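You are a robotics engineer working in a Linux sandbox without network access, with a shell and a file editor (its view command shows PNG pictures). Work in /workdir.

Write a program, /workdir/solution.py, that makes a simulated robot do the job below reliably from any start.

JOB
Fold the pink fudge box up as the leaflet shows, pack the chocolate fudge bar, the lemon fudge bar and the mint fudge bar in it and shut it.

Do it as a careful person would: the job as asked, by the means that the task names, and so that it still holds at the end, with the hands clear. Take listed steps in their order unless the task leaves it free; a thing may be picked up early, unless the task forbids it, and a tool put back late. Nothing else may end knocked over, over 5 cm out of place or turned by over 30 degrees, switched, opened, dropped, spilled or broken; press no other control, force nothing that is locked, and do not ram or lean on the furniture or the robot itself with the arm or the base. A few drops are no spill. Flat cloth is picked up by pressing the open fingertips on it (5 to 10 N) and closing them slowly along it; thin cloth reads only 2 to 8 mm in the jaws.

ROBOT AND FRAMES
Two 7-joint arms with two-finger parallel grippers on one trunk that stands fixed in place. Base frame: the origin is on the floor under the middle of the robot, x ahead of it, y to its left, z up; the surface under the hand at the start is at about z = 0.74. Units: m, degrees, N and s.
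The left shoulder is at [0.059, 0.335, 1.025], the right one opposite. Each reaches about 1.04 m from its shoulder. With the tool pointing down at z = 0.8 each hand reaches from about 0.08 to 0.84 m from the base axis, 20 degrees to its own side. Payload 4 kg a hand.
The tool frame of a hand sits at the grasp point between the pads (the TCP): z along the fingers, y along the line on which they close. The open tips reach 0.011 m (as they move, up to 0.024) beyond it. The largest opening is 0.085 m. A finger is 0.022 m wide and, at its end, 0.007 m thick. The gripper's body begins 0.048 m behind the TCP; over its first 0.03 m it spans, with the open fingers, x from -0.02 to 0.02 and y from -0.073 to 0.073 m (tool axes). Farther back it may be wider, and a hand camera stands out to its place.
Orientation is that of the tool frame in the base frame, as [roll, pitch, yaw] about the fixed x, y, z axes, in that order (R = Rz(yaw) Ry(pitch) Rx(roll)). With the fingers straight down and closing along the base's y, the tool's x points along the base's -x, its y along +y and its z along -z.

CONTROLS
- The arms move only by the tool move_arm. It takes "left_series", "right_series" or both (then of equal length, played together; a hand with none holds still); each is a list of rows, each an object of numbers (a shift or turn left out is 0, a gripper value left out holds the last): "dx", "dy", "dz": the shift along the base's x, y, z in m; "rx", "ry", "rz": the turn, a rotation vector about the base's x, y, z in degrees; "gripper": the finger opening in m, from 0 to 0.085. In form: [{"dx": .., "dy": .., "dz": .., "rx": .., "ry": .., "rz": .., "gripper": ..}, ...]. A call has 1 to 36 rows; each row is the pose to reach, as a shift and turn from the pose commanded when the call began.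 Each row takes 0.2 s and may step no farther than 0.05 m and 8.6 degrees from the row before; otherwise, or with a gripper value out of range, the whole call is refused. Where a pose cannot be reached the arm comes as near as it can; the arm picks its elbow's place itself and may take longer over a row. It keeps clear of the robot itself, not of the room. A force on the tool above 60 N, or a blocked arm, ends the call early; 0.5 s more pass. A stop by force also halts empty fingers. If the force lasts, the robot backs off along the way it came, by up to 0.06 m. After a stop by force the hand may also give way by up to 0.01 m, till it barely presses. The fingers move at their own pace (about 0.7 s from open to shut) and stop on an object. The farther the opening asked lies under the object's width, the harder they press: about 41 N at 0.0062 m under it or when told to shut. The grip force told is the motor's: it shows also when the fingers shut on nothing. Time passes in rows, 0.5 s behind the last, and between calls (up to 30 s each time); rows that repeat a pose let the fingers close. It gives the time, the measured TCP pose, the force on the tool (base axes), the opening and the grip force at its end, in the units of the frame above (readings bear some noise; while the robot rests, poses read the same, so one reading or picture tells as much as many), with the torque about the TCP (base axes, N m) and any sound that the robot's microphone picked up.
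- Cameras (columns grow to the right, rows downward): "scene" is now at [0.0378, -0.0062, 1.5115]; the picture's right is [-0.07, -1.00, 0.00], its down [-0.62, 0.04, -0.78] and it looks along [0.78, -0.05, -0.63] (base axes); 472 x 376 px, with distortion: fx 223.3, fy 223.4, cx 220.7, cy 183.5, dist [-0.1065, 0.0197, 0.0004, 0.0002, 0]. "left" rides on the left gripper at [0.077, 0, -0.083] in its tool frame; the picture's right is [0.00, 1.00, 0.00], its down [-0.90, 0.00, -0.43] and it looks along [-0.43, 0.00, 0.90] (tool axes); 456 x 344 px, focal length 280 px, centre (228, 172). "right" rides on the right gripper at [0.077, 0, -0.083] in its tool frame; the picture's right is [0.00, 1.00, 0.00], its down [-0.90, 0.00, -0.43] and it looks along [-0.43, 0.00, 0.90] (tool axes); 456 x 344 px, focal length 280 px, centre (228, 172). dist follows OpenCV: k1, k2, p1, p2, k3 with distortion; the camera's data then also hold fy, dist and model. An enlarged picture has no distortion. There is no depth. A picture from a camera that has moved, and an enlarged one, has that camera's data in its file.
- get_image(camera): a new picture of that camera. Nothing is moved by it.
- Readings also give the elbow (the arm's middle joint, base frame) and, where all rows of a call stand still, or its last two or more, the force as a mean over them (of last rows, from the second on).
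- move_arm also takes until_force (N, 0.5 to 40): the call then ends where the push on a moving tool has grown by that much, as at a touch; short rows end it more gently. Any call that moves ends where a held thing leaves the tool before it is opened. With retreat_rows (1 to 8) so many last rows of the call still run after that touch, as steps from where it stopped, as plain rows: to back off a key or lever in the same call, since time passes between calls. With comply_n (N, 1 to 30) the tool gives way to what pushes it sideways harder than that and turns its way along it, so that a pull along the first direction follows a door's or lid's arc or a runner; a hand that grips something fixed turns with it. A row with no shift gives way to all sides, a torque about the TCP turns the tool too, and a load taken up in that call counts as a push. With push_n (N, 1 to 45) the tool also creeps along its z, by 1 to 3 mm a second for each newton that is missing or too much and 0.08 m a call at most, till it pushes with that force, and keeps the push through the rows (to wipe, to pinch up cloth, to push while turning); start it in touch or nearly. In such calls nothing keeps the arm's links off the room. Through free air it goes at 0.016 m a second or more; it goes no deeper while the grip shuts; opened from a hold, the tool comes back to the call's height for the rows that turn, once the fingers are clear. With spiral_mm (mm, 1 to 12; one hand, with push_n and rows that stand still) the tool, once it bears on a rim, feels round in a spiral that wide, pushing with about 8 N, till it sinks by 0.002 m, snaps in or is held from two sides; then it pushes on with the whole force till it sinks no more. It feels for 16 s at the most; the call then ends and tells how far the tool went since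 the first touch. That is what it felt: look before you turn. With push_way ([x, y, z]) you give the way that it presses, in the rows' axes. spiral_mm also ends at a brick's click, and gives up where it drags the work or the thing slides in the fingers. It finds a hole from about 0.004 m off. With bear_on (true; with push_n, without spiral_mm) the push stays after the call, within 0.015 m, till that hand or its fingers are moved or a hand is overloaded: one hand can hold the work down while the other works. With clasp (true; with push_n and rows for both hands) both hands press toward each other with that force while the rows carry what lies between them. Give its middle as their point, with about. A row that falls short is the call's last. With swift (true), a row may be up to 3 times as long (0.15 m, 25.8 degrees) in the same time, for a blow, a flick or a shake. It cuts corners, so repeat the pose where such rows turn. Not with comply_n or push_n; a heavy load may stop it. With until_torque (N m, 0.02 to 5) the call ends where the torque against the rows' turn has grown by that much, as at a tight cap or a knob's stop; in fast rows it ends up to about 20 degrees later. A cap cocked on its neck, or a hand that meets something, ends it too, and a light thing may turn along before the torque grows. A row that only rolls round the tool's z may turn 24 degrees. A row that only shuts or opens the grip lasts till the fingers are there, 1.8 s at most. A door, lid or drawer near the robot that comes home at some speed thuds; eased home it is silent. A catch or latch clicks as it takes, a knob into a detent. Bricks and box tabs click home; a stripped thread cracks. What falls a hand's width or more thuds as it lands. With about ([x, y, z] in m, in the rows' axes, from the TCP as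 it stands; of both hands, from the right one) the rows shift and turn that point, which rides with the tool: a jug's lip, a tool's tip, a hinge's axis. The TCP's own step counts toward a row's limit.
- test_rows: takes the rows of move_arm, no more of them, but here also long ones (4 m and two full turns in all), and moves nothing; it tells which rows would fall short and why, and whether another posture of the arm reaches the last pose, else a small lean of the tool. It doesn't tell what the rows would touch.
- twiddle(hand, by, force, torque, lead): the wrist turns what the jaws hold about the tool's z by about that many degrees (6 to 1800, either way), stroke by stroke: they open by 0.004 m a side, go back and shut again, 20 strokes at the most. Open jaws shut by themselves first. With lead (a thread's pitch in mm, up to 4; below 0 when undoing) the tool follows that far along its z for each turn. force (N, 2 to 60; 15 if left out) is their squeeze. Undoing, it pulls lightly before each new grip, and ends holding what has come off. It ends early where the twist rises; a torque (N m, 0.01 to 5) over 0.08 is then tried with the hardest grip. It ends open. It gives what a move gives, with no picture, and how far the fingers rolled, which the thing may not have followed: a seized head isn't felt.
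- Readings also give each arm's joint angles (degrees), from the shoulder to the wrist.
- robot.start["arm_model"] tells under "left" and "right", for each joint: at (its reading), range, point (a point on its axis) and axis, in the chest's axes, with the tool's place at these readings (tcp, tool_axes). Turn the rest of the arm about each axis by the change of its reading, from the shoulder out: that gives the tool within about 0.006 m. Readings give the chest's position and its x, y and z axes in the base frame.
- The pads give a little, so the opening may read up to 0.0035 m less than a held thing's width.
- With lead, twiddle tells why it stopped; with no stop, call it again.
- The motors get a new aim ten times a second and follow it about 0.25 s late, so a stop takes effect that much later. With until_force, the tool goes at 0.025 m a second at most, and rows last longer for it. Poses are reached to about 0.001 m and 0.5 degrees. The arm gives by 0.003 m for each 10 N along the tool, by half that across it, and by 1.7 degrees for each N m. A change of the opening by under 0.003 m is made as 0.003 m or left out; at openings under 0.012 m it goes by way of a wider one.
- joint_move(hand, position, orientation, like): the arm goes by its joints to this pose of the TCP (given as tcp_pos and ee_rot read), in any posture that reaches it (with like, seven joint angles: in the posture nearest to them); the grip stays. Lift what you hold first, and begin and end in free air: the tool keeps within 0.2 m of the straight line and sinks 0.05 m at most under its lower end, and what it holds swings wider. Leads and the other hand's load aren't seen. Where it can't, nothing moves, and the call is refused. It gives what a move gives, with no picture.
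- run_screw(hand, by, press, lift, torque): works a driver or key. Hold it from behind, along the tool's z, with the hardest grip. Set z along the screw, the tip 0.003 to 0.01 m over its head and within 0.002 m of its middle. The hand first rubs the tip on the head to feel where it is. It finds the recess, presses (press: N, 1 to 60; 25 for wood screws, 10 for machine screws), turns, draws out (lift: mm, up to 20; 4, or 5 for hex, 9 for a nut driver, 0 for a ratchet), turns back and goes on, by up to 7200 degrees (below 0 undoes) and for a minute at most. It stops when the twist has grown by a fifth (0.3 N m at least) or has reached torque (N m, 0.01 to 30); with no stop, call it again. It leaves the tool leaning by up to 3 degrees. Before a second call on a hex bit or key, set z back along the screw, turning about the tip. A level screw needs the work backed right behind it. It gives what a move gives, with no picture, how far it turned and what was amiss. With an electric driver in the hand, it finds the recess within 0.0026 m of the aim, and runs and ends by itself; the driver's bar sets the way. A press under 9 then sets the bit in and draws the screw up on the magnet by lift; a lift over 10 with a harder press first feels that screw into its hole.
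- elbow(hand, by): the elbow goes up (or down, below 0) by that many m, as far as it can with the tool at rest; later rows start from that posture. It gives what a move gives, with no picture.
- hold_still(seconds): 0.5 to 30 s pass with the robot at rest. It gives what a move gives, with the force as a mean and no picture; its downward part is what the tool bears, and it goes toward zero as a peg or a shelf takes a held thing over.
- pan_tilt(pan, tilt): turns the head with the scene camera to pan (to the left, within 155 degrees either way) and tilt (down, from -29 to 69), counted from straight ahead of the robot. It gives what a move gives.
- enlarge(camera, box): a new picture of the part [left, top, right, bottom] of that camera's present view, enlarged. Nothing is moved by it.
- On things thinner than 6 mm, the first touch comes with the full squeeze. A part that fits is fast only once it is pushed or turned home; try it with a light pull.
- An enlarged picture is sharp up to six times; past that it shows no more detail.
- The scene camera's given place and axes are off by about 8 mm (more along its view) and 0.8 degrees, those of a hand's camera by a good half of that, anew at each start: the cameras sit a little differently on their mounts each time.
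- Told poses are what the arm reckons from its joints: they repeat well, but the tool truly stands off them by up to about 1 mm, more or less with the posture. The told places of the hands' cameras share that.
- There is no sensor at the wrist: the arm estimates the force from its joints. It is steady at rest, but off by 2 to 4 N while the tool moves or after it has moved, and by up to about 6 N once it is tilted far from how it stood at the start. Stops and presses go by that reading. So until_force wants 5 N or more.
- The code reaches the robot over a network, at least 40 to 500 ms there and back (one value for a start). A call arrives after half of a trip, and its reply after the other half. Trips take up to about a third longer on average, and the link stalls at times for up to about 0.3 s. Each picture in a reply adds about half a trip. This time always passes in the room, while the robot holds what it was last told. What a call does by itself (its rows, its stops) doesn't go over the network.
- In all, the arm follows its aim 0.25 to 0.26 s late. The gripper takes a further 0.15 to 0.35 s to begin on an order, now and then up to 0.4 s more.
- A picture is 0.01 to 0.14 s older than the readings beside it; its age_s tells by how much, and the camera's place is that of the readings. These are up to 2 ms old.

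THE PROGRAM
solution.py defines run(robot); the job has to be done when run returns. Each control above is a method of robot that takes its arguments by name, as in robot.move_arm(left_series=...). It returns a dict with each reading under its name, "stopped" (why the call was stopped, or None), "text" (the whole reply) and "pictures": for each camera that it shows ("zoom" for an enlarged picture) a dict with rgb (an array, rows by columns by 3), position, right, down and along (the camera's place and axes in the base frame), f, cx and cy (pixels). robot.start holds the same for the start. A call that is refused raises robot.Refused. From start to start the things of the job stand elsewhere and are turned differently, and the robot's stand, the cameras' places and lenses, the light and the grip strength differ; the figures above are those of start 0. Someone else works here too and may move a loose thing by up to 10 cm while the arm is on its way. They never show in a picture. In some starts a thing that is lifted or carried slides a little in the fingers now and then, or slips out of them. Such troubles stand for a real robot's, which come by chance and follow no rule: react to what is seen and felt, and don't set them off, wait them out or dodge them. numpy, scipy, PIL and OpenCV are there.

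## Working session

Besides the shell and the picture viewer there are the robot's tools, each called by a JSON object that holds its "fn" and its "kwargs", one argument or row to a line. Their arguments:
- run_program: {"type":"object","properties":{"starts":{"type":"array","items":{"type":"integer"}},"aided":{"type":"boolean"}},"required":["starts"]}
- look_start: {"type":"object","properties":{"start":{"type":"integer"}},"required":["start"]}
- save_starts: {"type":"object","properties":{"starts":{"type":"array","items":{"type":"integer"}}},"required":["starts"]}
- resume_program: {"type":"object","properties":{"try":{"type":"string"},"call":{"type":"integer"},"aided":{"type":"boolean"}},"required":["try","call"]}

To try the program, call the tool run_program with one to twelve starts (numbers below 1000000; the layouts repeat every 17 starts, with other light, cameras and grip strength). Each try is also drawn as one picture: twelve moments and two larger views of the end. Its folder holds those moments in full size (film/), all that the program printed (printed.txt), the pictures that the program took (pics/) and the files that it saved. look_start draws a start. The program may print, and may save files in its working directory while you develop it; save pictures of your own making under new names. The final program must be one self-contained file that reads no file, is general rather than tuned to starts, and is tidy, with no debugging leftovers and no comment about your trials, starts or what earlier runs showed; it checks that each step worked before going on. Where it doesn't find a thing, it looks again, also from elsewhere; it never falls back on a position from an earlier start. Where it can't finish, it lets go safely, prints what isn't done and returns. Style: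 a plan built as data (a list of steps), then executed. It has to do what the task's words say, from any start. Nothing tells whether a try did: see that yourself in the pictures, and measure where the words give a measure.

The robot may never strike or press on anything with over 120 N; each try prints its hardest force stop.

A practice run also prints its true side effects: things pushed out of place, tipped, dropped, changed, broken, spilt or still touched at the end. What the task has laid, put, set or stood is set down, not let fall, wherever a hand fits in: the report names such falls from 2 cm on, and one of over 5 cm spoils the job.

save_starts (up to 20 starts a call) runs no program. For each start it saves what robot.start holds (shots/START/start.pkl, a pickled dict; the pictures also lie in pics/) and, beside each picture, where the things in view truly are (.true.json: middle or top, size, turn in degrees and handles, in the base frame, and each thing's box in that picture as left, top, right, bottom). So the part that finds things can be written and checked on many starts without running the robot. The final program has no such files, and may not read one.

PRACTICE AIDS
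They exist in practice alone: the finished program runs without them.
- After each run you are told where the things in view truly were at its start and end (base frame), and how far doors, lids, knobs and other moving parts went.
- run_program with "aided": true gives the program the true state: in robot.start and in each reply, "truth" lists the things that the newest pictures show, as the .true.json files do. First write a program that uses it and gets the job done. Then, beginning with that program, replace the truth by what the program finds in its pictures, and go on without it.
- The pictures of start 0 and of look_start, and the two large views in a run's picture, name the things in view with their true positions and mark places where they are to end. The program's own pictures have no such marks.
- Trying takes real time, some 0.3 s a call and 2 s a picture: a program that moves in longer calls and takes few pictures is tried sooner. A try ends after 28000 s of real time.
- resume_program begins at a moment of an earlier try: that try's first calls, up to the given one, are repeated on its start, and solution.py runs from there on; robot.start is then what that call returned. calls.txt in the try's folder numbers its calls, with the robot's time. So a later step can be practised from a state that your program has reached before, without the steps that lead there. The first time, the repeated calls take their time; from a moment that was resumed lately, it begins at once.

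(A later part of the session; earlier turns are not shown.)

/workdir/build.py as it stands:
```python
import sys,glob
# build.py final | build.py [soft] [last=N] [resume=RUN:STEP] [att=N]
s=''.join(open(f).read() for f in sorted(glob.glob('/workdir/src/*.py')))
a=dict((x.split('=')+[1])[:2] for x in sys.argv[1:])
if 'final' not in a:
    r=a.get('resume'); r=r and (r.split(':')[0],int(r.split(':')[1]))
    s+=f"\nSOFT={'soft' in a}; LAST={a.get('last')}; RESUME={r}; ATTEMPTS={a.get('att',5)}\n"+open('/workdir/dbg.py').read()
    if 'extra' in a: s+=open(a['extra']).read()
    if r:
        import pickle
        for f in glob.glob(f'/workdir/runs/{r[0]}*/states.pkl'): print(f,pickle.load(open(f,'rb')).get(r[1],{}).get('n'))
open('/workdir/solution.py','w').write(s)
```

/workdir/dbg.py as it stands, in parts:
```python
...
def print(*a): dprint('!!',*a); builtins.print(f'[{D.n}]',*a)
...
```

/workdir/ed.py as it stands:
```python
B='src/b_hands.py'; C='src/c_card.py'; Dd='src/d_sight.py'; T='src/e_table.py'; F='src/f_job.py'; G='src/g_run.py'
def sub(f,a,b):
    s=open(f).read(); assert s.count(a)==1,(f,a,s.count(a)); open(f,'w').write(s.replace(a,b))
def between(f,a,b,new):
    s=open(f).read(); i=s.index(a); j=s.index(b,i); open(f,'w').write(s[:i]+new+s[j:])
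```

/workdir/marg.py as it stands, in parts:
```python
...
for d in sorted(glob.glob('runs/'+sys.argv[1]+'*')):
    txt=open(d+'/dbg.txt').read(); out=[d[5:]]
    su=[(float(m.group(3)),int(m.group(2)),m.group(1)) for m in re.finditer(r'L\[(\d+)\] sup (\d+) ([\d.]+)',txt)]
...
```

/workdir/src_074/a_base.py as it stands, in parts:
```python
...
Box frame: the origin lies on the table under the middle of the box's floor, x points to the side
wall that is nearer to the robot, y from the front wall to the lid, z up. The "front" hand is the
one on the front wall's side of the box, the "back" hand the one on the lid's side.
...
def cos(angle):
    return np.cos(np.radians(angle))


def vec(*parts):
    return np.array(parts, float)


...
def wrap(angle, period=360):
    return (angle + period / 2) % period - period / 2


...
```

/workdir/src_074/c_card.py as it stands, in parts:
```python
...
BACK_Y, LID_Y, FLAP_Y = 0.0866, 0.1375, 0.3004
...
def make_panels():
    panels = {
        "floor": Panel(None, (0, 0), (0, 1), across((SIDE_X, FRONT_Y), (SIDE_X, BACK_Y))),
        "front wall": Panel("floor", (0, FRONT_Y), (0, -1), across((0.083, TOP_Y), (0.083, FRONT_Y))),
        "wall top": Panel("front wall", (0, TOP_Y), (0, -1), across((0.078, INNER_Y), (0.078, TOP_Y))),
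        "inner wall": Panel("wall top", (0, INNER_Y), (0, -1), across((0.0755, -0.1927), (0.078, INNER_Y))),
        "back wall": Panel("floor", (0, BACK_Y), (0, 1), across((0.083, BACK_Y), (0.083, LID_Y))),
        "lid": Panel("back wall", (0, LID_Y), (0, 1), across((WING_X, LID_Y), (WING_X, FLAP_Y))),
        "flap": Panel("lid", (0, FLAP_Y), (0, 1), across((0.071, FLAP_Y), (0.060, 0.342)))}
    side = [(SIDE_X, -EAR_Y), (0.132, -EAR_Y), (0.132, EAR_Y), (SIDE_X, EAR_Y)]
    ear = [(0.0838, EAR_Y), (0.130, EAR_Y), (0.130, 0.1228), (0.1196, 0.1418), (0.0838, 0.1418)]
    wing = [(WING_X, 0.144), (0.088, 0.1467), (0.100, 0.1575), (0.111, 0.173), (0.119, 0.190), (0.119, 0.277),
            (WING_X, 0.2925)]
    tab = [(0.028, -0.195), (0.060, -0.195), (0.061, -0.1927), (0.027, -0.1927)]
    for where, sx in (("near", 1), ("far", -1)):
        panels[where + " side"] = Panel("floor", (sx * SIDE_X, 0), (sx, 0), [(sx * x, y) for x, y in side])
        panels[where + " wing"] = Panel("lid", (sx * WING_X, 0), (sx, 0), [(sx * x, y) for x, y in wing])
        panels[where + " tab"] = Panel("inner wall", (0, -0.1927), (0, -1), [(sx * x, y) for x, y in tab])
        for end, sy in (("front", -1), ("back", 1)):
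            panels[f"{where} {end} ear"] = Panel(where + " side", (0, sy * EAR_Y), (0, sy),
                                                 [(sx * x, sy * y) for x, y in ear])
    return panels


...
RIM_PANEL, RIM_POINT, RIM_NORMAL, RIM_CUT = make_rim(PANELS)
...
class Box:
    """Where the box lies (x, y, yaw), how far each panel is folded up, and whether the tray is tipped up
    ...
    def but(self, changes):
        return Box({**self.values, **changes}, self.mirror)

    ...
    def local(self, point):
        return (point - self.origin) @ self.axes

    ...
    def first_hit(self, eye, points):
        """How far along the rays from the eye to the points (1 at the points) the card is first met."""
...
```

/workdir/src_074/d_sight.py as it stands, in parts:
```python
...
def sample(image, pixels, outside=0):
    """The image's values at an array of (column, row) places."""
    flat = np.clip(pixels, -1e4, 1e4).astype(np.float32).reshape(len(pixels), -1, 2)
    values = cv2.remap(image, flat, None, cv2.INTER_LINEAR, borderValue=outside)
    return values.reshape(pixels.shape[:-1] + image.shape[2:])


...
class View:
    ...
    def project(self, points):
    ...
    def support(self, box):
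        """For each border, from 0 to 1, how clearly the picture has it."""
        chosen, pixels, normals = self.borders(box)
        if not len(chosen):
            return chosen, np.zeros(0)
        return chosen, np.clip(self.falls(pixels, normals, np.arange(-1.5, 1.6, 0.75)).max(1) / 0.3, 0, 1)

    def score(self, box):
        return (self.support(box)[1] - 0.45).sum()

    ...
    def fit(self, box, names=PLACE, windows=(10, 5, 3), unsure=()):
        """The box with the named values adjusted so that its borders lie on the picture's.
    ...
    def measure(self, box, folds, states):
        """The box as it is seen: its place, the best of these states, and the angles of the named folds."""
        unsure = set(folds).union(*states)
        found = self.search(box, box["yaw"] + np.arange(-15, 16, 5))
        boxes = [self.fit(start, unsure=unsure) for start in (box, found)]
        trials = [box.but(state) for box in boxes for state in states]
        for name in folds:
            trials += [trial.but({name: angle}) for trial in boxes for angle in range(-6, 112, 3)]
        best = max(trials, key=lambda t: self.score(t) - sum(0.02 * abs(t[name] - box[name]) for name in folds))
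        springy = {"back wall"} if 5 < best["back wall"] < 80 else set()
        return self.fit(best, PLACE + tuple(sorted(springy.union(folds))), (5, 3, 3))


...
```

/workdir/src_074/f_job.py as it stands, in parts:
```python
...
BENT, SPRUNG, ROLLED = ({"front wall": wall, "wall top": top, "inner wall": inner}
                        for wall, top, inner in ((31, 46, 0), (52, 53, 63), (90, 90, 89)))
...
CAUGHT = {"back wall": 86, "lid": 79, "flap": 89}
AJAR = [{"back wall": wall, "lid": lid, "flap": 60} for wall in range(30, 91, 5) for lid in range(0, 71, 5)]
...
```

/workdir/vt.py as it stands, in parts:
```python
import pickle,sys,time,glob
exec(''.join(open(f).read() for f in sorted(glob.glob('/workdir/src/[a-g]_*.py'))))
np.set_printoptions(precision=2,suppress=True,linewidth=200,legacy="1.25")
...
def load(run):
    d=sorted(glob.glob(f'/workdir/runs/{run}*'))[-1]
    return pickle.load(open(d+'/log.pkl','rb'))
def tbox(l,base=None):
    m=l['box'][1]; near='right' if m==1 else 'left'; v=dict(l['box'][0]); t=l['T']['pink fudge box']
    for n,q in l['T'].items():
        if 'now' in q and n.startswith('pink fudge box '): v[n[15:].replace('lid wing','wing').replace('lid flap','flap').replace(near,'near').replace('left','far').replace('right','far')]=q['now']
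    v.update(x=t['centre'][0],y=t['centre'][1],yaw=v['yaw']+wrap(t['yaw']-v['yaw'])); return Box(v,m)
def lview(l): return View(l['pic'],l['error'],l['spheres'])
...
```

View /workdir/v/m.png

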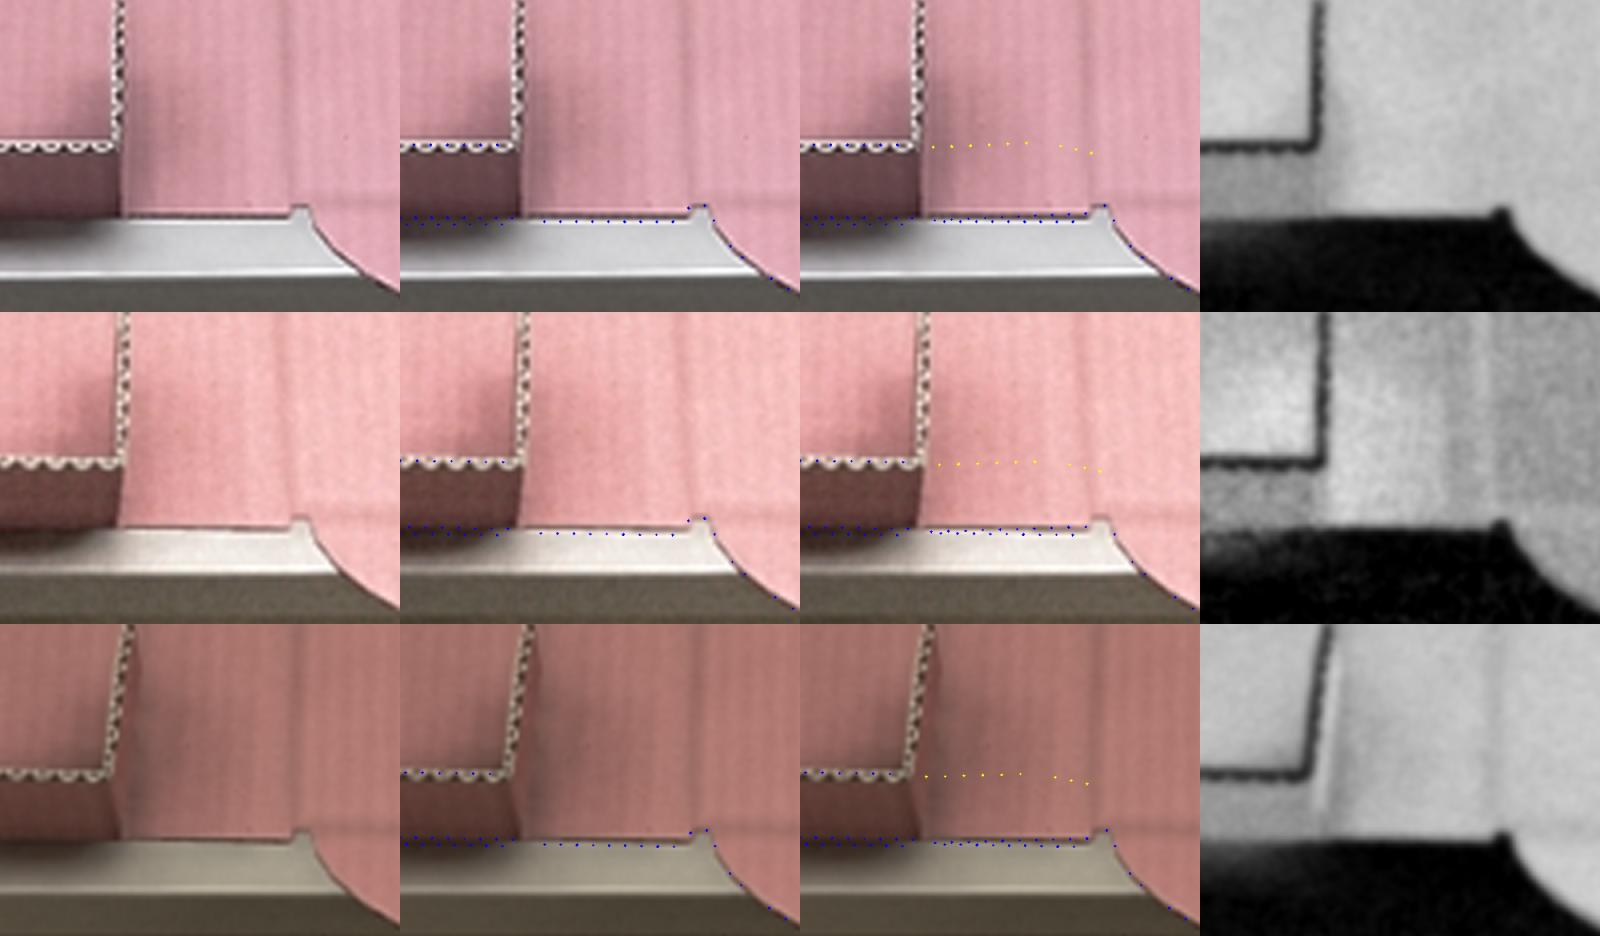

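```bash
cd /workdir && cat > /tmp/w.py <<'EOF'
import sys; sys.path.insert(0,'/workdir')
from ed import *
between(Dd,'''        square = np.abs((sight * upward).sum(1))
''','''        clear = np.minimum(sample(self.clear''','''        slant = (sight * upward).sum(1)
        square = np.abs(slant)
        shown = box.first_hit(self.eye, points) > 0.995
        beside = points + outward * (0.004 / np.maximum(square, 0.3))[:, None]
        free = (square > 0.12) & np.isinf(box.first_hit(self.eye, beside))
        facing = (sight * outward).sum(1) < -0.45
        flutes = RIM_CUT & facing & (box.first_hit(self.eye, points + 0.005 * outward) > 1.01)
        away = np.where(flutes[:, None], np.sign(slant)[:, None] * upward, outward)     # flutes lie behind the face
        pixels = self.project(points)
        run = self.project(points + 0.001 * np.cross(upward, outward)) - pixels
        normals = run[:, ::-1] * [1, -1] / np.linalg.norm(run, axis=1)[:, None].clip(1e-6)
        normals *= np.sign(((self.project(points + 0.001 * away) - pixels) * normals).sum(1))[:, None]
''')
EOF
python3 /tmp/w.py && cat > e1.py <<'EOF'
exec(open('vt.py').read())
from multiprocessing import Pool
def one(d):
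    log=pickle.load(open(d+'/log.pkl','rb')); out=[]
    for ear in ('near front ear','far front ear','near back ear','far back ear'):
        i=[i for i,l in enumerate(log) if l['step']==f'turn the {ear} in']
        if not i: continue
        s=f'{ear[0]}{ear.split()[1][0]}'
        for l in (log[i[-1]],log[i[-1]-1]):
            v=lview(l); box=Box(*log[i[-1]]['box']); b=v.fit(box,unsure={ear})
            sc={a:v.score(b.but({ear:a}))-0.02*abs(a-90) for a in range(-6,112,3)}
            hi=max(s for a,s in sc.items() if a>=72); lo=max((s,a) for a,s in sc.items() if a<62)
            s+=f' {hi-lo[0]:5.1f}'
        out.append(s)
    return d[5:].ljust(13)+' '+' | '.join(out)
with Pool(2) as p:
    for s in p.map(one,sorted(glob.glob('runs/063*')+glob.glob('runs/068*')+glob.glob('runs/073*'))): print(s)
EOF
python3 e1.py
```

```text
063_start19   nf   4.1  -9.0 | ff  10.0 -10.1 | nb   5.5  -1.2 | fb  15.3 -12.5
063_start20   nf   4.0  -2.7 | ff   9.1 -10.4 | nb   4.6   0.6 | fb   9.7 -12.0
063_start24   nf   4.6  -3.8 | ff  10.4  -5.4 | nb   4.3  -4.6 | fb   9.2 -10.0
063_start29   nf   4.0  -9.6 | ff   9.5 -13.4 | nb   5.1  -2.9 | fb   8.5 -15.6
063_start30   nf   2.7  -7.7 | ff  10.9 -12.4 | nb   5.5  -2.1 | fb  16.0 -15.7
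063_start31   nf   3.5  -8.7 | ff  10.2  -8.6 | nb   5.0  -1.2 | fb  15.7 -12.7
063_start32   nf   4.1  -9.9 | ff   9.4  -9.2 | nb   4.9  -2.0 | fb   7.7 -10.5
063_start33   nf   3.5  -9.8 | ff   9.3 -11.7 | nb   4.9  -1.6 | fb  14.8 -16.5
063_start38   nf   3.6  -9.6 | ff   9.7  -9.0 | nb   5.2  -3.1 | fb   8.9 -10.6
063_start40   nf   4.6  -3.9 | ff   8.5  -5.4 | nb   3.9  -3.1 | fb   9.0  -9.1
068_start42   nf   4.4  -7.1 | ff   8.4  -9.7 | nb   3.8  -2.6 | fb  11.2 -10.9
068_start43   nf   3.5  -9.2 | ff   9.0 -10.5 | nb   4.8  -1.7 | fb  10.5 -13.9
068_start44   nf   4.9  -4.4 | ff   9.3  -4.9 | nb   4.2  -3.3 | fb   9.8  -8.7
068_start45   nf   3.9 -11.2 | ff  10.0  -9.0 | nb   5.8  -2.2 | fb  10.7 -11.1
068_start46   nf   3.5  -8.7 | ff   9.9  -8.2 | nb   5.1  -2.9 | fb   8.0 -11.7
068_start47   nf   4.2  -8.4 | ff  10.3 -12.8 | nb   5.7  -1.8 | fb  16.6 -16.8
068_start48   nf   3.6  -9.7 | ff  10.1 -11.1 | nb   5.3  -2.7 | fb  16.3 -14.6
068_start49   
068_start50   nf   3.7  -8.7 | ff  11.6 -11.5 | nb   5.6  -2.6 | fb  16.2 -15.3
068_start51   nf   3.4  -9.4 | ff   9.5  -8.3 | nb   5.3  -1.5 | fb  15.7 -13.0
068_start52   nf   3.4 -10.1 | ff   9.0 -10.8 | nb   5.6  -1.2 | fb  13.2 -14.9
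068_start58   nf   4.8  -4.5 | ff  10.0  -6.9 | nb   5.1  -3.7 | fb   8.6 -10.4
073_start100  nf   4.0 -10.2 | ff   9.2 -10.2 | nb   5.1  -2.7 | fb   7.7 -12.0
073_start134  nf   3.3 -10.5 | ff   9.6  -9.6 | nb   5.1  -2.8 | fb   7.2 -11.9
073_start139  nf   4.8  -7.9 | ff   8.8  -9.5 | nb   4.4  -2.1 | fb  10.7 -11.7
073_start147  nf   3.3  -8.3 | ff  11.1  -6.7 | nb   5.3  -1.9 | fb  14.1  -9.4
073_start43   nf   3.3  -8.8 | ff   9.1 -10.8 | nb   4.4  -2.2 | fb   7.9 -14.4
073_start49   nf   3.0  -8.4 | ff  10.3 -10.9 | nb   5.1   0.2 | fb   7.7 -12.2
073_start53   nf   3.8  -8.3 | ff   9.4  -8.4 | nb   5.0  -0.9 | fb  15.6 -11.5
073_start54   nf   3.9  -3.7 | ff   8.7  -9.7 | nb   4.4   0.4 | fb  10.4 -12.5
```

```bash
cd /workdir && python3 - <<'EOF'
from ed import *
sub(Dd,'for angle in range(-6, 112, 3)]','for angle in range(-27, 112, 3)]')
EOF
cat > e3.py <<'EOF'
import sys,glob,pickle,re,os
os.environ['OMP_NUM_THREADS']=os.environ['OPENBLAS_NUM_THREADS']='1'
src=sys.argv[1]
exec(open('vt.py').read().replace('/workdir/src/',f'/workdir/{src}/'))
cv2.setNumThreads(1)
res=[]
for d in sorted(glob.glob('runs/063*')+glob.glob('runs/068*')+glob.glob('runs/073*')):
    log=pickle.load(open(d+'/log.pkl','rb')); txt=open(d+'/dbg.txt').read()
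    by={l['n']:l for l in log}
    for m in re.finditer(r'L\[(\d+)\] sup \d+ [\d.]+ (.*?) ?err \[ *([-\d.]+) +([-\d.]+) *\] ([-\d.]+)',txt):
        n=int(m.group(1)); l=by.get(n)
        if not l or not l['edge']: continue
        f=re.findall(r' ?([a-z ]+?) (-?\d+)/(-?\d+)',m.group(2)); states=({},)
        if len(f)>=3:
            f=f[:-3]; states=(ROLLED,BENT,SPRUNG) if 'roll' in l['step'] else [{},CAUGHT]+AJAR
        v=lview(l); b=v.measure(Box(*l['box']),[x[0] for x in f],states); su=v.support(b)[1]
        t=l['T']['pink fudge box']; bw=l['T'].get('pink fudge box back wall',{}).get('now',25)
        c=vec(*t['centre'])-b['tipped']*b.axes[:,1]*BACK_Y*(1-cos(bw))
        res.append(dict(d=d[5:],n=n,step=l['step'],err=b.local(c)[:2]*1000,yaw=wrap(t['yaw']-b['yaw']),sup=su.mean(),ns=len(su),folds={x[0]:(b[x[0]],float(x[2])) for x in f},st=(b['front wall'],b['back wall'],b['lid'])))
pickle.dump(res,open(f'/tmp/e3_{src}.pkl','wb'))
EOF
(python3 e3.py src & python3 e3.py src_074; wait) 2>&1 | tail; ls -la /tmp/e3_*
```

```text
Still running in the background as job /tmp/bash_jobs.1000/eaad41c9cd58 (pid 10757).
```

```bash
cd /workdir && cat /tmp/bash_jobs.1000/eaad41c9cd58/stdout /tmp/bash_jobs.1000/eaad41c9cd58/stderr; python3 - <<'EOF'
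import pickle,numpy as np,collections
A,B=(pickle.load(open(f'/tmp/e3_{s}.pkl','rb')) for s in('src_074','src'))
print(len(A),len(B))
for name,R in(('old',A),('new',B)):
    e=np.array([np.linalg.norm(r['err']) for r in R]); y=np.abs([r['yaw'] for r in R]); su=np.array([r['sup'] for r in R])
    print(name,'err',np.percentile(e,[50,90,99,100]).round(2),'yaw',np.percentile(y,[50,90,99,100]).round(2),'sup',np.percentile(su,[0,1,50]).round(2))
    F=collections.defaultdict(list)
    for r in R:
        for k,(a,t) in r['folds'].items(): F[k].append(a-t)
    print('  ',{k:(round(min(v)),round(max(v))) for k,v in F.items()})
d=[(np.linalg.norm(a['err']-b['err']),a['d'],a['n'],a['step'],a['err'].round(1),b['err'].round(1)) for a,b in zip(A,B)]
for x in sorted(d,key=lambda x:-x[0])[:6]: print(x)
print([(a['d'],a['n'],np.round(a['st']),np.round(b['st'])) for a,b in zip(A,B) if np.abs(np.subtract(a['st'],b['st'])).max()>4])
EOF
```

```text
-rw-r--r-- 1 agent agent 243252 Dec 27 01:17 /tmp/e3_src.pkl
-rw-r--r-- 1 agent agent 243227 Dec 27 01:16 /tmp/e3_src_074.pkl
1369 1369
old err [1.15 2.02 3.04 3.86] yaw [0.25 0.59 0.83 1.05] sup [0.58 0.78 0.94]
   {'far side': (0, 1), 'near side': (0, 3), 'near front ear': (1, 4), 'far front ear': (-2, 3), 'near back ear': (-16, 3), 'far back ear': (-7, 7), 'front wall': (-1, 2), 'back wall': (-2, 2), 'far wing': (0, 1), 'near wing': (0, 3), 'flap': (-1, 4), 'lid': (-3, -1)}
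new err [1.14 1.98 3.05 3.86] yaw [0.24 0.59 0.83 1.04] sup [0.57 0.77 0.93]
   {'far side': (0, 1), 'near side': (0, 3), 'near front ear': (1, 3), 'far front ear': (1, 11), 'near back ear': (-1, 1), 'far back ear': (-3, 5), 'front wall': (-1, 2), 'back wall': (-2, 2), 'far wing': (0, 1), 'near wing': (0, 3), 'flap': (-1, 4), 'lid': (-3, -1)}
(np.float64(1.319973573911634), '068_start43', 369, 'shut the lid', array([ 1.8, -1.1]), array([1.7, 0.3]))
(np.float64(0.45827550207854795), '063_start29', 330, 'pack the mint fudge bar', array([ 0.9, -0.5]), array([ 0.8, -0. ]))
(np.float64(0.4180497026122074), '073_start49', 226, 'fold the far wing in', array([1.2, 0.4]), array([0.8, 0.4]))
(np.float64(0.4163280183129869), '068_start46', 213, 'fold the far wing in', array([1.6, 0.4]), array([1.2, 0.4]))
(np.float64(0.4099390230157967), '068_start46', 273, 'pack the chocolate fudge bar', array([1.4, 0.9]), array([1.4, 1.4]))
(np.float64(0.4094673334960587), '068_start46', 356, 'raise the lid', array([1.4, 0.9]), array([1.4, 1.4]))
[]
```

```bash
cd /workdir && python3 build.py final && awk 'length > 120' solution.py; python3 -c "import ast;ast.parse(open('/workdir/solution.py').read())" && diff final_074.py solution.py
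```

```text
483,485c483,487
<         square = np.abs((sight * upward).sum(1))
<         shown = (box.first_hit(self.eye, points) > 0.995) & (square > 0.12)
<         free = np.isinf(box.first_hit(self.eye, points + outward * (0.004 / np.maximum(square, 0.3))[:, None]))
---
>         slant = (sight * upward).sum(1)
>         square = np.abs(slant)
>         shown = box.first_hit(self.eye, points) > 0.995
>         beside = points + outward * (0.004 / np.maximum(square, 0.3))[:, None]
>         free = (square > 0.12) & np.isinf(box.first_hit(self.eye, beside))
487a490
>         away = np.where(flutes[:, None], np.sign(slant)[:, None] * upward, outward)     # flutes lie behind the face
491c494
<         normals *= np.sign(((self.project(points + 0.001 * outward) - pixels) * normals).sum(1))[:, None]
---
>         normals *= np.sign(((self.project(points + 0.001 * away) - pixels) * normals).sum(1))[:, None]
579c582
<             trials += [trial.but({name: angle}) for trial in boxes for angle in range(-6, 112, 3)]
---
>             trials += [trial.but({name: angle}) for trial in boxes for angle in range(-27, 112, 3)]
```

{"fn": "run_program", "kwargs": {
  "starts": [201,212,213,214,215,216,217,218,219,220,221,222],
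  "aided": false
}}

```text
start 201: the program ran to its end; ended at 925 s after 401 calls; force stops 0; side effects: none; picture: runs/075_start201/film.png
truly, at the start (base frame, m): pink fudge box middle [0.611, 0.097, 0.741], turned 148.0 degrees; chocolate fudge bar middle [0.802, 0.295, 0.753], turned -88.0 degrees; pink fudge box inside top [0.611, 0.096, 0.743], turned 148.0 degrees; lemon fudge bar middle [0.81, 0.09, 0.753], turned -90.0 degrees; mint fudge bar middle [0.801, -0.032, 0.753], turned -89.0 degrees; pink fudge box lid middle [0.496, -0.089, 0.741], turned to -0.0 degrees (shut 90.0, open 0.0); pink fudge box left lid wing middle [0.577, -0.143, 0.741], turned to 0.0 degrees (shut 90.0, open 0.0); pink fudge box back wall middle [0.552, 0.002, 0.741], turned to -0.0 degrees (shut 90.0, open 0.0); pink fudge box left back ear middle [0.644, -0.054, 0.741], turned to 0.0 degrees (shut 90.0, open 0.0); pink fudge box lid flap middle [0.442, -0.176, 0.741], turned to 0.0 degrees (shut 90.0, open 0.0); pink fudge box right lid wing middle [0.412, -0.041, 0.741], turned to 0.0 degrees (shut 90.0, open 0.0); pink fudge box right back ear middle [0.462, 0.058, 0.741], turned to 0.0 degrees (shut 90.0, open 0.0); cake pillar middle [0.53, -0.295, 0.767], turned -90.0 degrees; pink fudge box right front ear middle [0.58, 0.249, 0.741], turned to -0.0 degrees (shut 90.0, open 0.0); cake pillar middle [0.598, -0.295, 0.767], turned -90.0 degrees; pink fudge box left side middle [0.703, 0.041, 0.741], turned to -0.0 degrees (shut 90.0, open 0.0)
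truly, at the end (base frame, m): pink fudge box middle [0.552, 0.168, 0.741], turned -180.0 degrees; pink fudge box inside top [0.552, 0.166, 0.743], turned -180.0 degrees; mint fudge bar middle [0.552, 0.121, 0.756], turned -180.0 degrees; small cake tier middle [0.54, -0.435, 0.764], turned -90.0 degrees; letter o tile middle [0.678, 0.593, 0.753], turned -81.0 degrees; cake pillar middle [0.53, -0.357, 0.767], turned -90.0 degrees; letter r tile middle [0.678, 0.65, 0.753], turned -86.0 degrees; cake pillar middle [0.598, -0.357, 0.767], turned -90.0 degrees; letter t tile middle [0.743, 0.593, 0.753], turned -81.0 degrees; cake pillar middle [0.53, -0.295, 0.767], turned -90.0 degrees; letter p tile middle [0.743, 0.65, 0.753], turned -97.0 degrees; cake pillar middle [0.598, -0.295, 0.767], turned -90.0 degrees; pink fudge box wall top middle [0.551, 0.251, 0.792], turned to 91.5 degrees (shut 90.0, open 0.0); pink fudge box right front ear middle [0.499, 0.251, 0.767], turned to 89.6 degrees (shut 90.0, open 0.0); pink fudge box front wall middle [0.551, 0.254, 0.767], turned to 89.4 degrees (shut 90.0, open 0.0); medium cake tier middle [0.73, -0.37, 0.782], turned -70.0 degrees
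truly, parts that move: pink fudge box lid turns from 90 (shut) to 0 (open) degrees: -0 at the start, -1.1 to 93.4 on the way, 93.4 at the end; pink fudge box left lid wing turns from 90 (shut) to 0 (open) degrees: 0 at the start, 0 to 160.8 on the way, 93.4 at the end; pink fudge box back wall turns from 90 (shut) to 0 (open) degrees: -0 at the start, -2.2 to 89.7 on the way, 87.6 at the end; pink fudge box left back ear turns from 90 (shut) to 0 (open) degrees: 0 at the start, -17.3 to 147.8 on the way, 89.4 at the end; pink fudge box lid flap turns from 90 (shut) to 0 (open) degrees: 0 at the start, 0 to 105 on the way, 86.3 at the end; pink fudge box right lid wing turns from 90 (shut) to 0 (open) degrees: 0 at the start, 0 to 159.4 on the way, 92.5 at the end; pink fudge box right back ear turns from 90 (shut) to 0 (open) degrees: 0 at the start, -25.2 to 149.4 on the way, 89.4 at the end; pink fudge box right front ear turns from 90 (shut) to 0 (open) degrees: -0 at the start, -25.3 to 150.2 on the way, 89.6 at the end
The box is folded, packed and shut.

start 212: the program ran to its end; ended at 772 s after 365 calls; force stops 1, the hardest at 60 N; side effects: none; picture: runs/075_start212/film.png
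truly, at the start (base frame, m): pink fudge box middle [0.602, 0.224, 0.741], turned 175.0 degrees; chocolate fudge bar middle [0.761, 0.224, 0.753], turned -91.0 degrees; pink fudge box inside top [0.602, 0.222, 0.743], turned 175.0 degrees; lemon fudge bar middle [0.747, 0.078, 0.753], turned -102.0 degrees; mint fudge bar middle [0.743, -0.072, 0.753], turned -100.0 degrees; pink fudge box inner wall middle [0.617, 0.393, 0.741], turned to -0.0 degrees (shut 90.0, open 0.0); pink fudge box wall top middle [0.615, 0.365, 0.741], turned to -0.0 degrees (shut 90.0, open 0.0); pink fudge box right front ear middle [0.506, 0.346, 0.741], turned to -0.0 degrees (shut 90.0, open 0.0); pink fudge box front wall middle [0.612, 0.336, 0.741], turned to -0.0 degrees (shut 90.0, open 0.0); pink fudge box lid flap middle [0.573, -0.096, 0.741], turned to 0.0 degrees (shut 90.0, open 0.0); letter o tile middle [0.628, 0.593, 0.753], turned -81.0 degrees; cake pillar middle [0.548, -0.295, 0.767], turned -90.0 degrees; cake pillar middle [0.48, -0.295, 0.767], turned -90.0 degrees; pink fudge box lid middle [0.582, 0.006, 0.741], turned to 0.0 degrees (shut 90.0, open 0.0); pink fudge box right lid wing middle [0.485, 0.011, 0.741], turned to 0.0 degrees (shut 90.0, open 0.0); letter t tile middle [0.693, 0.593, 0.753], turned -81.0 degrees
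truly, at the end (base frame, m): pink fudge box middle [0.498, 0.217, 0.741], turned 180.0 degrees; chocolate fudge bar middle [0.5, 0.27, 0.756], turned 178.0 degrees; pink fudge box inside top [0.498, 0.215, 0.743], turned 180.0 degrees; lemon fudge bar middle [0.5, 0.223, 0.756], turned 178.0 degrees; mint fudge bar middle [0.495, 0.172, 0.756], turned 180.0 degrees; small cake tier middle [0.49, -0.435, 0.764], turned -90.0 degrees; letter o tile middle [0.628, 0.593, 0.753], turned -81.0 degrees; letter r tile middle [0.628, 0.65, 0.753], turned -86.0 degrees; cake pillar middle [0.48, -0.357, 0.767], turned -90.0 degrees; cake pillar middle [0.548, -0.357, 0.767], turned -90.0 degrees; letter t tile middle [0.693, 0.593, 0.753], turned -81.0 degrees; letter p tile middle [0.693, 0.65, 0.753], turned -97.0 degrees; pink fudge box wall top middle [0.498, 0.3, 0.792], turned to 93.1 degrees (shut 90.0, open 0.0); pink fudge box front wall middle [0.498, 0.303, 0.767], turned to 89.5 degrees (shut 90.0, open 0.0); pink fudge box right front ear middle [0.446, 0.3, 0.767], turned to 89.6 degrees (shut 90.0, open 0.0); cake pillar middle [0.48, -0.295, 0.767], turned -90.0 degrees
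truly, parts that move: pink fudge box inner wall turns from 90 (shut) to 0 (open) degrees: -0 at the start, -0.2 to 111.4 on the way, 86.1 at the end; pink fudge box wall top turns from 90 (shut) to 0 (open) degrees: -0 at the start, -0 to 98 on the way, 93.1 at the end; pink fudge box right front ear turns from 90 (shut) to 0 (open) degrees: -0 at the start, -28.9 to 148.3 on the way, 89.6 at the end; pink fudge box front wall turns from 90 (shut) to 0 (open) degrees: -0 at the start, -0 to 90.6 on the way, 89.5 at the end; pink fudge box lid flap turns from 90 (shut) to 0 (open) degrees: 0 at the start, 0 to 107.4 on the way, 86.2 at the end; pink fudge box lid turns from 90 (shut) to 0 (open) degrees: 0 at the start, -1 to 93.5 on the way, 93.5 at the end; pink fudge box right lid wing turns from 90 (shut) to 0 (open) degrees: 0 at the start, 0 to 157 on the way, 91.3 at the end; pink fudge box left lid wing turns from 90 (shut) to 0 (open) degrees: 0 at the start, 0 to 160.8 on the way, 93.1 at the end
Could not make room for folding the lid: stopped in row 6 (left hand): the force on the tool passed its limit at 60 N (the readings are from after the stop); the commanded pose is now the measured one.
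The box is folded, packed and shut.

start 213: the program ran to its end; ended at 859 s after 358 calls; force stops 0; side effects: none; picture: runs/075_start213/film.png
truly, at the start (base frame, m): pink fudge box middle [0.545, 0.142, 0.741], turned 168.0 degrees; chocolate fudge bar middle [0.751, 0.282, 0.753], turned -85.0 degrees; pink fudge box inside top [0.545, 0.14, 0.743], turned 168.0 degrees; lemon fudge bar middle [0.757, 0.074, 0.753], turned -94.0 degrees; mint fudge bar middle [0.728, -0.073, 0.753], turned -89.0 degrees; pink fudge box lid flap middle [0.479, -0.172, 0.741], turned to 0.0 degrees (shut 90.0, open 0.0); pink fudge box lid middle [0.5, -0.072, 0.741], turned to 0.0 degrees (shut 90.0, open 0.0); pink fudge box left lid wing middle [0.594, -0.096, 0.741], turned to 0.0 degrees (shut 90.0, open 0.0); cake pillar middle [0.548, -0.295, 0.767], turned -90.0 degrees; cake pillar middle [0.48, -0.295, 0.767], turned -90.0 degrees; pink fudge box right front ear middle [0.464, 0.274, 0.741], turned to -0.0 degrees (shut 90.0, open 0.0); pink fudge box right lid wing middle [0.404, -0.055, 0.741], turned to 0.0 degrees (shut 90.0, open 0.0); pink fudge box front wall middle [0.569, 0.252, 0.741], turned to -0.0 degrees (shut 90.0, open 0.0); pink fudge box wall top middle [0.575, 0.28, 0.741], turned to -0.0 degrees (shut 90.0, open 0.0); pink fudge box right side middle [0.441, 0.164, 0.741], turned to -0.0 degrees (shut 90.0, open 0.0); pink fudge box inner wall middle [0.581, 0.308, 0.741], turned to -0.0 degrees (shut 90.0, open 0.0)
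truly, at the end (base frame, m): pink fudge box middle [0.502, 0.145, 0.741], turned 179.0 degrees; pink fudge box inside top [0.502, 0.143, 0.743], turned 179.0 degrees; lemon fudge bar middle [0.505, 0.15, 0.756], turned 179.0 degrees; mint fudge bar middle [0.5, 0.1, 0.756], turned 179.0 degrees; small cake tier middle [0.49, -0.435, 0.764], turned -90.0 degrees; letter o tile middle [0.628, 0.593, 0.753], turned -81.0 degrees; letter r tile middle [0.628, 0.65, 0.753], turned -86.0 degrees; cake pillar middle [0.48, -0.357, 0.767], turned -90.0 degrees; cake pillar middle [0.548, -0.357, 0.767], turned -90.0 degrees; letter t tile middle [0.693, 0.593, 0.753], turned -81.0 degrees; letter p tile middle [0.693, 0.65, 0.753], turned -97.0 degrees; cake pillar middle [0.48, -0.295, 0.767], turned -90.0 degrees; cake pillar middle [0.548, -0.295, 0.767], turned -90.0 degrees; medium cake tier middle [0.68, -0.37, 0.782], turned -70.0 degrees; brass thumb nut middle [0.758, 0.64, 0.749], turned 90.0 degrees; pink fudge box wall top middle [0.502, 0.228, 0.792], turned to 93.7 degrees (shut 90.0, open 0.0)
truly, parts that move: pink fudge box lid flap turns from 90 (shut) to 0 (open) degrees: 0 at the start, 0 to 105.3 on the way, 86.2 at the end; pink fudge box lid turns from 90 (shut) to 0 (open) degrees: 0 at the start, -1.1 to 93.6 on the way, 93.6 at the end; pink fudge box left lid wing turns from 90 (shut) to 0 (open) degrees: 0 at the start, 0 to 161 on the way, 93.7 at the end; pink fudge box right front ear turns from 90 (shut) to 0 (open) degrees: -0 at the start, -27.9 to 149.6 on the way, 89.6 at the end; pink fudge box right lid wing turns from 90 (shut) to 0 (open) degrees: 0 at the start, 0 to 160.2 on the way, 93.4 at the end; pink fudge box front wall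 turns from 90 (shut) to 0 (open) degrees: -0 at the start, -0 to 90.6 on the way, 89.5 at the end; pink fudge box wall top turns from 90 (shut) to 0 (open) degrees: -0 at the start, -0 to 96.8 on the way, 93.7 at the end; pink fudge box right side turns from 90 (shut) to 0 (open) degrees: -0 at the start, -0 to 146.8 on the way, 89.7 at the end
The box is folded, packed and shut.

start 214: the program ran to its end; ended at 777 s after 348 calls; force stops 0; side effects: none; picture: runs/075_start214/film.png
truly, at the start (base frame, m): pink fudge box middle [0.554, 0.184, 0.741], turned 24.0 degrees; chocolate fudge bar middle [0.79, 0.249, 0.753], turned -21.0 degrees; pink fudge box inside top [0.554, 0.185, 0.743], turned 24.0 degrees; lemon fudge bar middle [0.645, -0.085, 0.753], turned -169.0 degrees; mint fudge bar middle [0.667, -0.229, 0.753], turned -148.0 degrees; pink fudge box back wall middle [0.509, 0.287, 0.741], turned to -0.0 degrees (shut 90.0, open 0.0); pink fudge box left back ear middle [0.411, 0.243, 0.741], turned to 0.0 degrees (shut 90.0, open 0.0); pink fudge box left side middle [0.456, 0.141, 0.741], turned to -0.0 degrees (shut 90.0, open 0.0); pink fudge box lid middle [0.466, 0.385, 0.741], turned to -0.0 degrees (shut 90.0, open 0.0); pink fudge box right back ear middle [0.607, 0.329, 0.741], turned to 0.0 degrees (shut 90.0, open 0.0); pink fudge box left lid wing middle [0.376, 0.349, 0.741], turned to 0.0 degrees (shut 90.0, open 0.0); pink fudge box right side middle [0.652, 0.227, 0.741], turned to 0.0 degrees (shut 90.0, open 0.0); cake pillar middle [0.48, -0.395, 0.767], turned -90.0 degrees; pink fudge box front wall middle [0.599, 0.081, 0.741], turned to -0.0 degrees (shut 90.0, open 0.0); pink fudge box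 right lid wing middle [0.553, 0.427, 0.741], turned to 0.0 degrees (shut 90.0, open 0.0); pink fudge box left front ear middle [0.501, 0.038, 0.741], turned to -0.0 degrees (shut 90.0, open 0.0)
truly, at the end (base frame, m): pink fudge box middle [0.507, 0.148, 0.741], turned 1.0 degrees; chocolate fudge bar middle [0.513, 0.094, 0.756], turned 2.0 degrees; lemon fudge bar middle [0.509, 0.139, 0.756], turned -179.0 degrees; small cake tier middle [0.49, -0.535, 0.764], turned -90.0 degrees; cake pillar middle [0.48, -0.457, 0.767], turned -90.0 degrees; cake pillar middle [0.548, -0.457, 0.767], turned -90.0 degrees; letter r tile middle [0.628, 0.55, 0.753], turned -86.0 degrees; cake pillar middle [0.48, -0.395, 0.767], turned -90.0 degrees; letter o tile middle [0.628, 0.493, 0.753], turned -81.0 degrees; cake pillar middle [0.548, -0.395, 0.767], turned -90.0 degrees; letter p tile middle [0.693, 0.55, 0.753], turned -97.0 degrees; medium cake tier middle [0.68, -0.47, 0.782], turned -70.0 degrees; letter t tile middle [0.693, 0.493, 0.753], turned -81.0 degrees; embosser rail middle [0.648, 0.755, 0.761], turned -90.0 degrees; brass thumb nut middle [0.758, 0.54, 0.749], turned 90.0 degrees; letter g tile middle [0.538, 0.875, 0.753], turned -90.0 degrees
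truly, parts that move: pink fudge box back wall turns from 90 (shut) to 0 (open) degrees: -0 at the start, -1.9 to 90.3 on the way, 87.6 at the end; pink fudge box left back ear turns from 90 (shut) to 0 (open) degrees: 0 at the start, -27.9 to 149.8 on the way, 89.5 at the end; pink fudge box left side turns from 90 (shut) to 0 (open) degrees: -0 at the start, -0 to 146.8 on the way, 90.1 at the end; pink fudge box lid turns from 90 (shut) to 0 (open) degrees: -0 at the start, -1.1 to 93.1 on the way, 93.1 at the end; pink fudge box right back ear turns from 90 (shut) to 0 (open) degrees: 0 at the start, -18.1 to 147.4 on the way, 89.4 at the end; pink fudge box left lid wing turns from 90 (shut) to 0 (open) degrees: 0 at the start, 0 to 161 on the way, 93.8 at the end; pink fudge box right side turns from 90 (shut) to 0 (open) degrees: 0 at the start, 0 to 142.7 on the way, 89.4 at the end; pink fudge box front wall turns from 90 (shut) to 0 (open) degrees: -0 at the start, -0 to 90.6 on the way, 89.4 at the end
The box is folded, packed and shut.

start 215: the program ran to its end; ended at 754 s after 349 calls; force stops 0; side effects: none; picture: runs/075_start215/film.png
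truly, at the start (base frame, m): pink fudge box middle [0.56, 0.008, 0.741], turned 161.0 degrees; chocolate fudge bar middle [0.752, 0.203, 0.753], turned -86.0 degrees; pink fudge box inside top [0.559, 0.006, 0.743], turned 161.0 degrees; lemon fudge bar middle [0.755, 0.06, 0.753], turned -91.0 degrees; mint fudge bar middle [0.757, -0.232, 0.753], turned -73.0 degrees; pink fudge box right front ear middle [0.497, 0.15, 0.741], turned to -0.0 degrees (shut 90.0, open 0.0); pink fudge box wall top middle [0.607, 0.141, 0.741], turned to -0.0 degrees (shut 90.0, open 0.0); pink fudge box front wall middle [0.597, 0.114, 0.741], turned to -0.0 degrees (shut 90.0, open 0.0); pink fudge box inner wall middle [0.617, 0.168, 0.741], turned to -0.0 degrees (shut 90.0, open 0.0); pink fudge box lid middle [0.487, -0.199, 0.741], turned to 0.0 degrees (shut 90.0, open 0.0); pink fudge box right side middle [0.459, 0.044, 0.741], turned to -0.0 degrees (shut 90.0, open 0.0); pink fudge box left lid wing middle [0.577, -0.234, 0.741], turned to 0.0 degrees (shut 90.0, open 0.0); pink fudge box back wall middle [0.523, -0.098, 0.741], turned to -0.0 degrees (shut 90.0, open 0.0); cake pillar middle [0.48, -0.345, 0.767], turned -90.0 degrees; cake pillar middle [0.548, -0.345, 0.767], turned -90.0 degrees; pink fudge box lid flap middle [0.453, -0.295, 0.741], turned to 0.0 degrees (shut 90.0, open 0.0)
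truly, at the end (base frame, m): pink fudge box middle [0.504, 0.094, 0.741], turned -179.0 degrees; chocolate fudge bar middle [0.507, 0.146, 0.756], turned 179.0 degrees; pink fudge box inside top [0.504, 0.092, 0.743], turned -179.0 degrees; lemon fudge bar middle [0.505, 0.098, 0.756], turned 0.0 degrees; mint fudge bar middle [0.502, 0.047, 0.756], turned -180.0 degrees; small cake tier middle [0.49, -0.485, 0.764], turned -90.0 degrees; cake pillar middle [0.48, -0.407, 0.767], turned -90.0 degrees; letter r tile middle [0.628, 0.6, 0.753], turned -86.0 degrees; letter o tile middle [0.628, 0.543, 0.753], turned -81.0 degrees; cake pillar middle [0.548, -0.407, 0.767], turned -90.0 degrees; cake pillar middle [0.48, -0.345, 0.767], turned -90.0 degrees; letter p tile middle [0.693, 0.6, 0.753], turned -97.0 degrees; letter t tile middle [0.693, 0.543, 0.753], turned -81.0 degrees; cake pillar middle [0.548, -0.345, 0.767], turned -90.0 degrees; medium cake tier middle [0.68, -0.42, 0.782], turned -70.0 degrees; embosser rail middle [0.648, 0.805, 0.761], turned -90.0 degrees
truly, parts that move: pink fudge box right front ear turns from 90 (shut) to 0 (open) degrees: -0 at the start, -25.8 to 146.9 on the way, 89.6 at the end; pink fudge box wall top turns from 90 (shut) to 0 (open) degrees: -0 at the start, -0.1 to 98.3 on the way, 90.6 at the end; pink fudge box front wall turns from 90 (shut) to 0 (open) degrees: -0 at the start, -0 to 90.6 on the way, 89.4 at the end; pink fudge box inner wall turns from 90 (shut) to 0 (open) degrees: -0 at the start, -0.1 to 110.1 on the way, 88.6 at the end; pink fudge box lid turns from 90 (shut) to 0 (open) degrees: 0 at the start, -1.1 to 92.9 on the way, 92.9 at the end; pink fudge box right side turns from 90 (shut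) to 0 (open) degrees: -0 at the start, -0 to 145.5 on the way, 89.6 at the end; pink fudge box left lid wing turns from 90 (shut) to 0 (open) degrees: 0 at the start, 0 to 160.2 on the way, 92.6 at the end; pink fudge box back wall turns from 90 (shut) to 0 (open) degrees: -0 at the start, -1.9 to 89.4 on the way, 87.6 at the end
The box is folded, packed and shut.

start 216: the program ran to its end; ended at 832 s after 365 calls; force stops 0; side effects: none; picture: runs/075_start216/film.png
truly, at the start (base frame, m): pink fudge box middle [0.606, 0.15, 0.741], turned 156.0 degrees; chocolate fudge bar middle [0.808, 0.32, 0.753], turned -80.0 degrees; pink fudge box inside top [0.605, 0.148, 0.743], turned 156.0 degrees; lemon fudge bar middle [0.795, 0.148, 0.753], turned -98.0 degrees; mint fudge bar middle [0.81, -0.059, 0.753], turned -94.0 degrees; pink fudge box right side middle [0.508, 0.194, 0.741], turned to -0.0 degrees (shut 90.0, open 0.0); pink fudge box right front ear middle [0.555, 0.297, 0.741], turned to -0.0 degrees (shut 90.0, open 0.0); pink fudge box right back ear middle [0.462, 0.093, 0.741], turned to 0.0 degrees (shut 90.0, open 0.0); pink fudge box front wall middle [0.652, 0.252, 0.741], turned to -0.0 degrees (shut 90.0, open 0.0); pink fudge box wall top middle [0.664, 0.278, 0.741], turned to -0.0 degrees (shut 90.0, open 0.0); pink fudge box inner wall middle [0.676, 0.304, 0.741], turned to -0.0 degrees (shut 90.0, open 0.0); pink fudge box lid flap middle [0.472, -0.143, 0.741], turned to 0.0 degrees (shut 90.0, open 0.0); cake pillar middle [0.53, -0.245, 0.767], turned -90.0 degrees; pink fudge box lid middle [0.515, -0.05, 0.741], turned to 0.0 degrees (shut 90.0, open 0.0); pink fudge box right lid wing middle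 [0.425, -0.013, 0.741], turned to 0.0 degrees (shut 90.0, open 0.0); pink fudge box back wall middle [0.559, 0.048, 0.741], turned to -0.0 degrees (shut 90.0, open 0.0)
truly, at the end (base frame, m): pink fudge box middle [0.554, 0.179, 0.741], turned 180.0 degrees; pink fudge box inside top [0.554, 0.177, 0.743], turned 180.0 degrees; lemon fudge bar middle [0.553, 0.186, 0.756], turned 179.0 degrees; small cake tier middle [0.54, -0.385, 0.764], turned -90.0 degrees; letter o tile middle [0.678, 0.643, 0.753], turned -81.0 degrees; letter r tile middle [0.678, 0.7, 0.753], turned -86.0 degrees; cake pillar middle [0.53, -0.307, 0.767], turned -90.0 degrees; letter t tile middle [0.743, 0.643, 0.753], turned -81.0 degrees; cake pillar middle [0.598, -0.307, 0.767], turned -90.0 degrees; letter p tile middle [0.743, 0.7, 0.753], turned -97.0 degrees; pink fudge box wall top middle [0.554, 0.263, 0.792], turned to 91.1 degrees (shut 90.0, open 0.0); pink fudge box right front ear middle [0.502, 0.263, 0.767], turned to 89.6 degrees (shut 90.0, open 0.0); pink fudge box front wall middle [0.554, 0.266, 0.767], turned to 89.4 degrees (shut 90.0, open 0.0); pink fudge box inner wall middle [0.554, 0.259, 0.767], turned to 88.1 degrees (shut 90.0, open 0.0); pink fudge box lid flap middle [0.554, 0.254, 0.768], turned to 86.2 degrees (shut 90.0, open 0.0); cake pillar middle [0.53, -0.245, 0.767], turned -90.0 degrees
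truly, parts that move: pink fudge box right side turns from 90 (shut) to 0 (open) degrees: -0 at the start, -0 to 146.6 on the way, 89.5 at the end; pink fudge box right front ear turns from 90 (shut) to 0 (open) degrees: -0 at the start, -27.9 to 150.1 on the way, 89.6 at the end; pink fudge box right back ear turns from 90 (shut) to 0 (open) degrees: 0 at the start, -27.9 to 150 on the way, 89.4 at the end; pink fudge box front wall turns from 90 (shut) to 0 (open) degrees: -0 at the start, -0 to 90.5 on the way, 89.4 at the end; pink fudge box wall top turns from 90 (shut) to 0 (open) degrees: -0 at the start, -0 to 98 on the way, 91.1 at the end; pink fudge box inner wall turns from 90 (shut) to 0 (open) degrees: -0 at the start, -0 to 105.3 on the way, 88.1 at the end; pink fudge box lid flap turns from 90 (shut) to 0 (open) degrees: 0 at the start, 0 to 102.5 on the way, 86.2 at the end; pink fudge box lid turns from 90 (shut) to 0 (open) degrees: 0 at the start, -1.2 to 93.5 on the way, 93.5 at the end
The box is folded, packed and shut.

start 217: the program ran to its end; ended at 1011 s after 399 calls; force stops 0; side effects: none; picture: runs/075_start217/film.png
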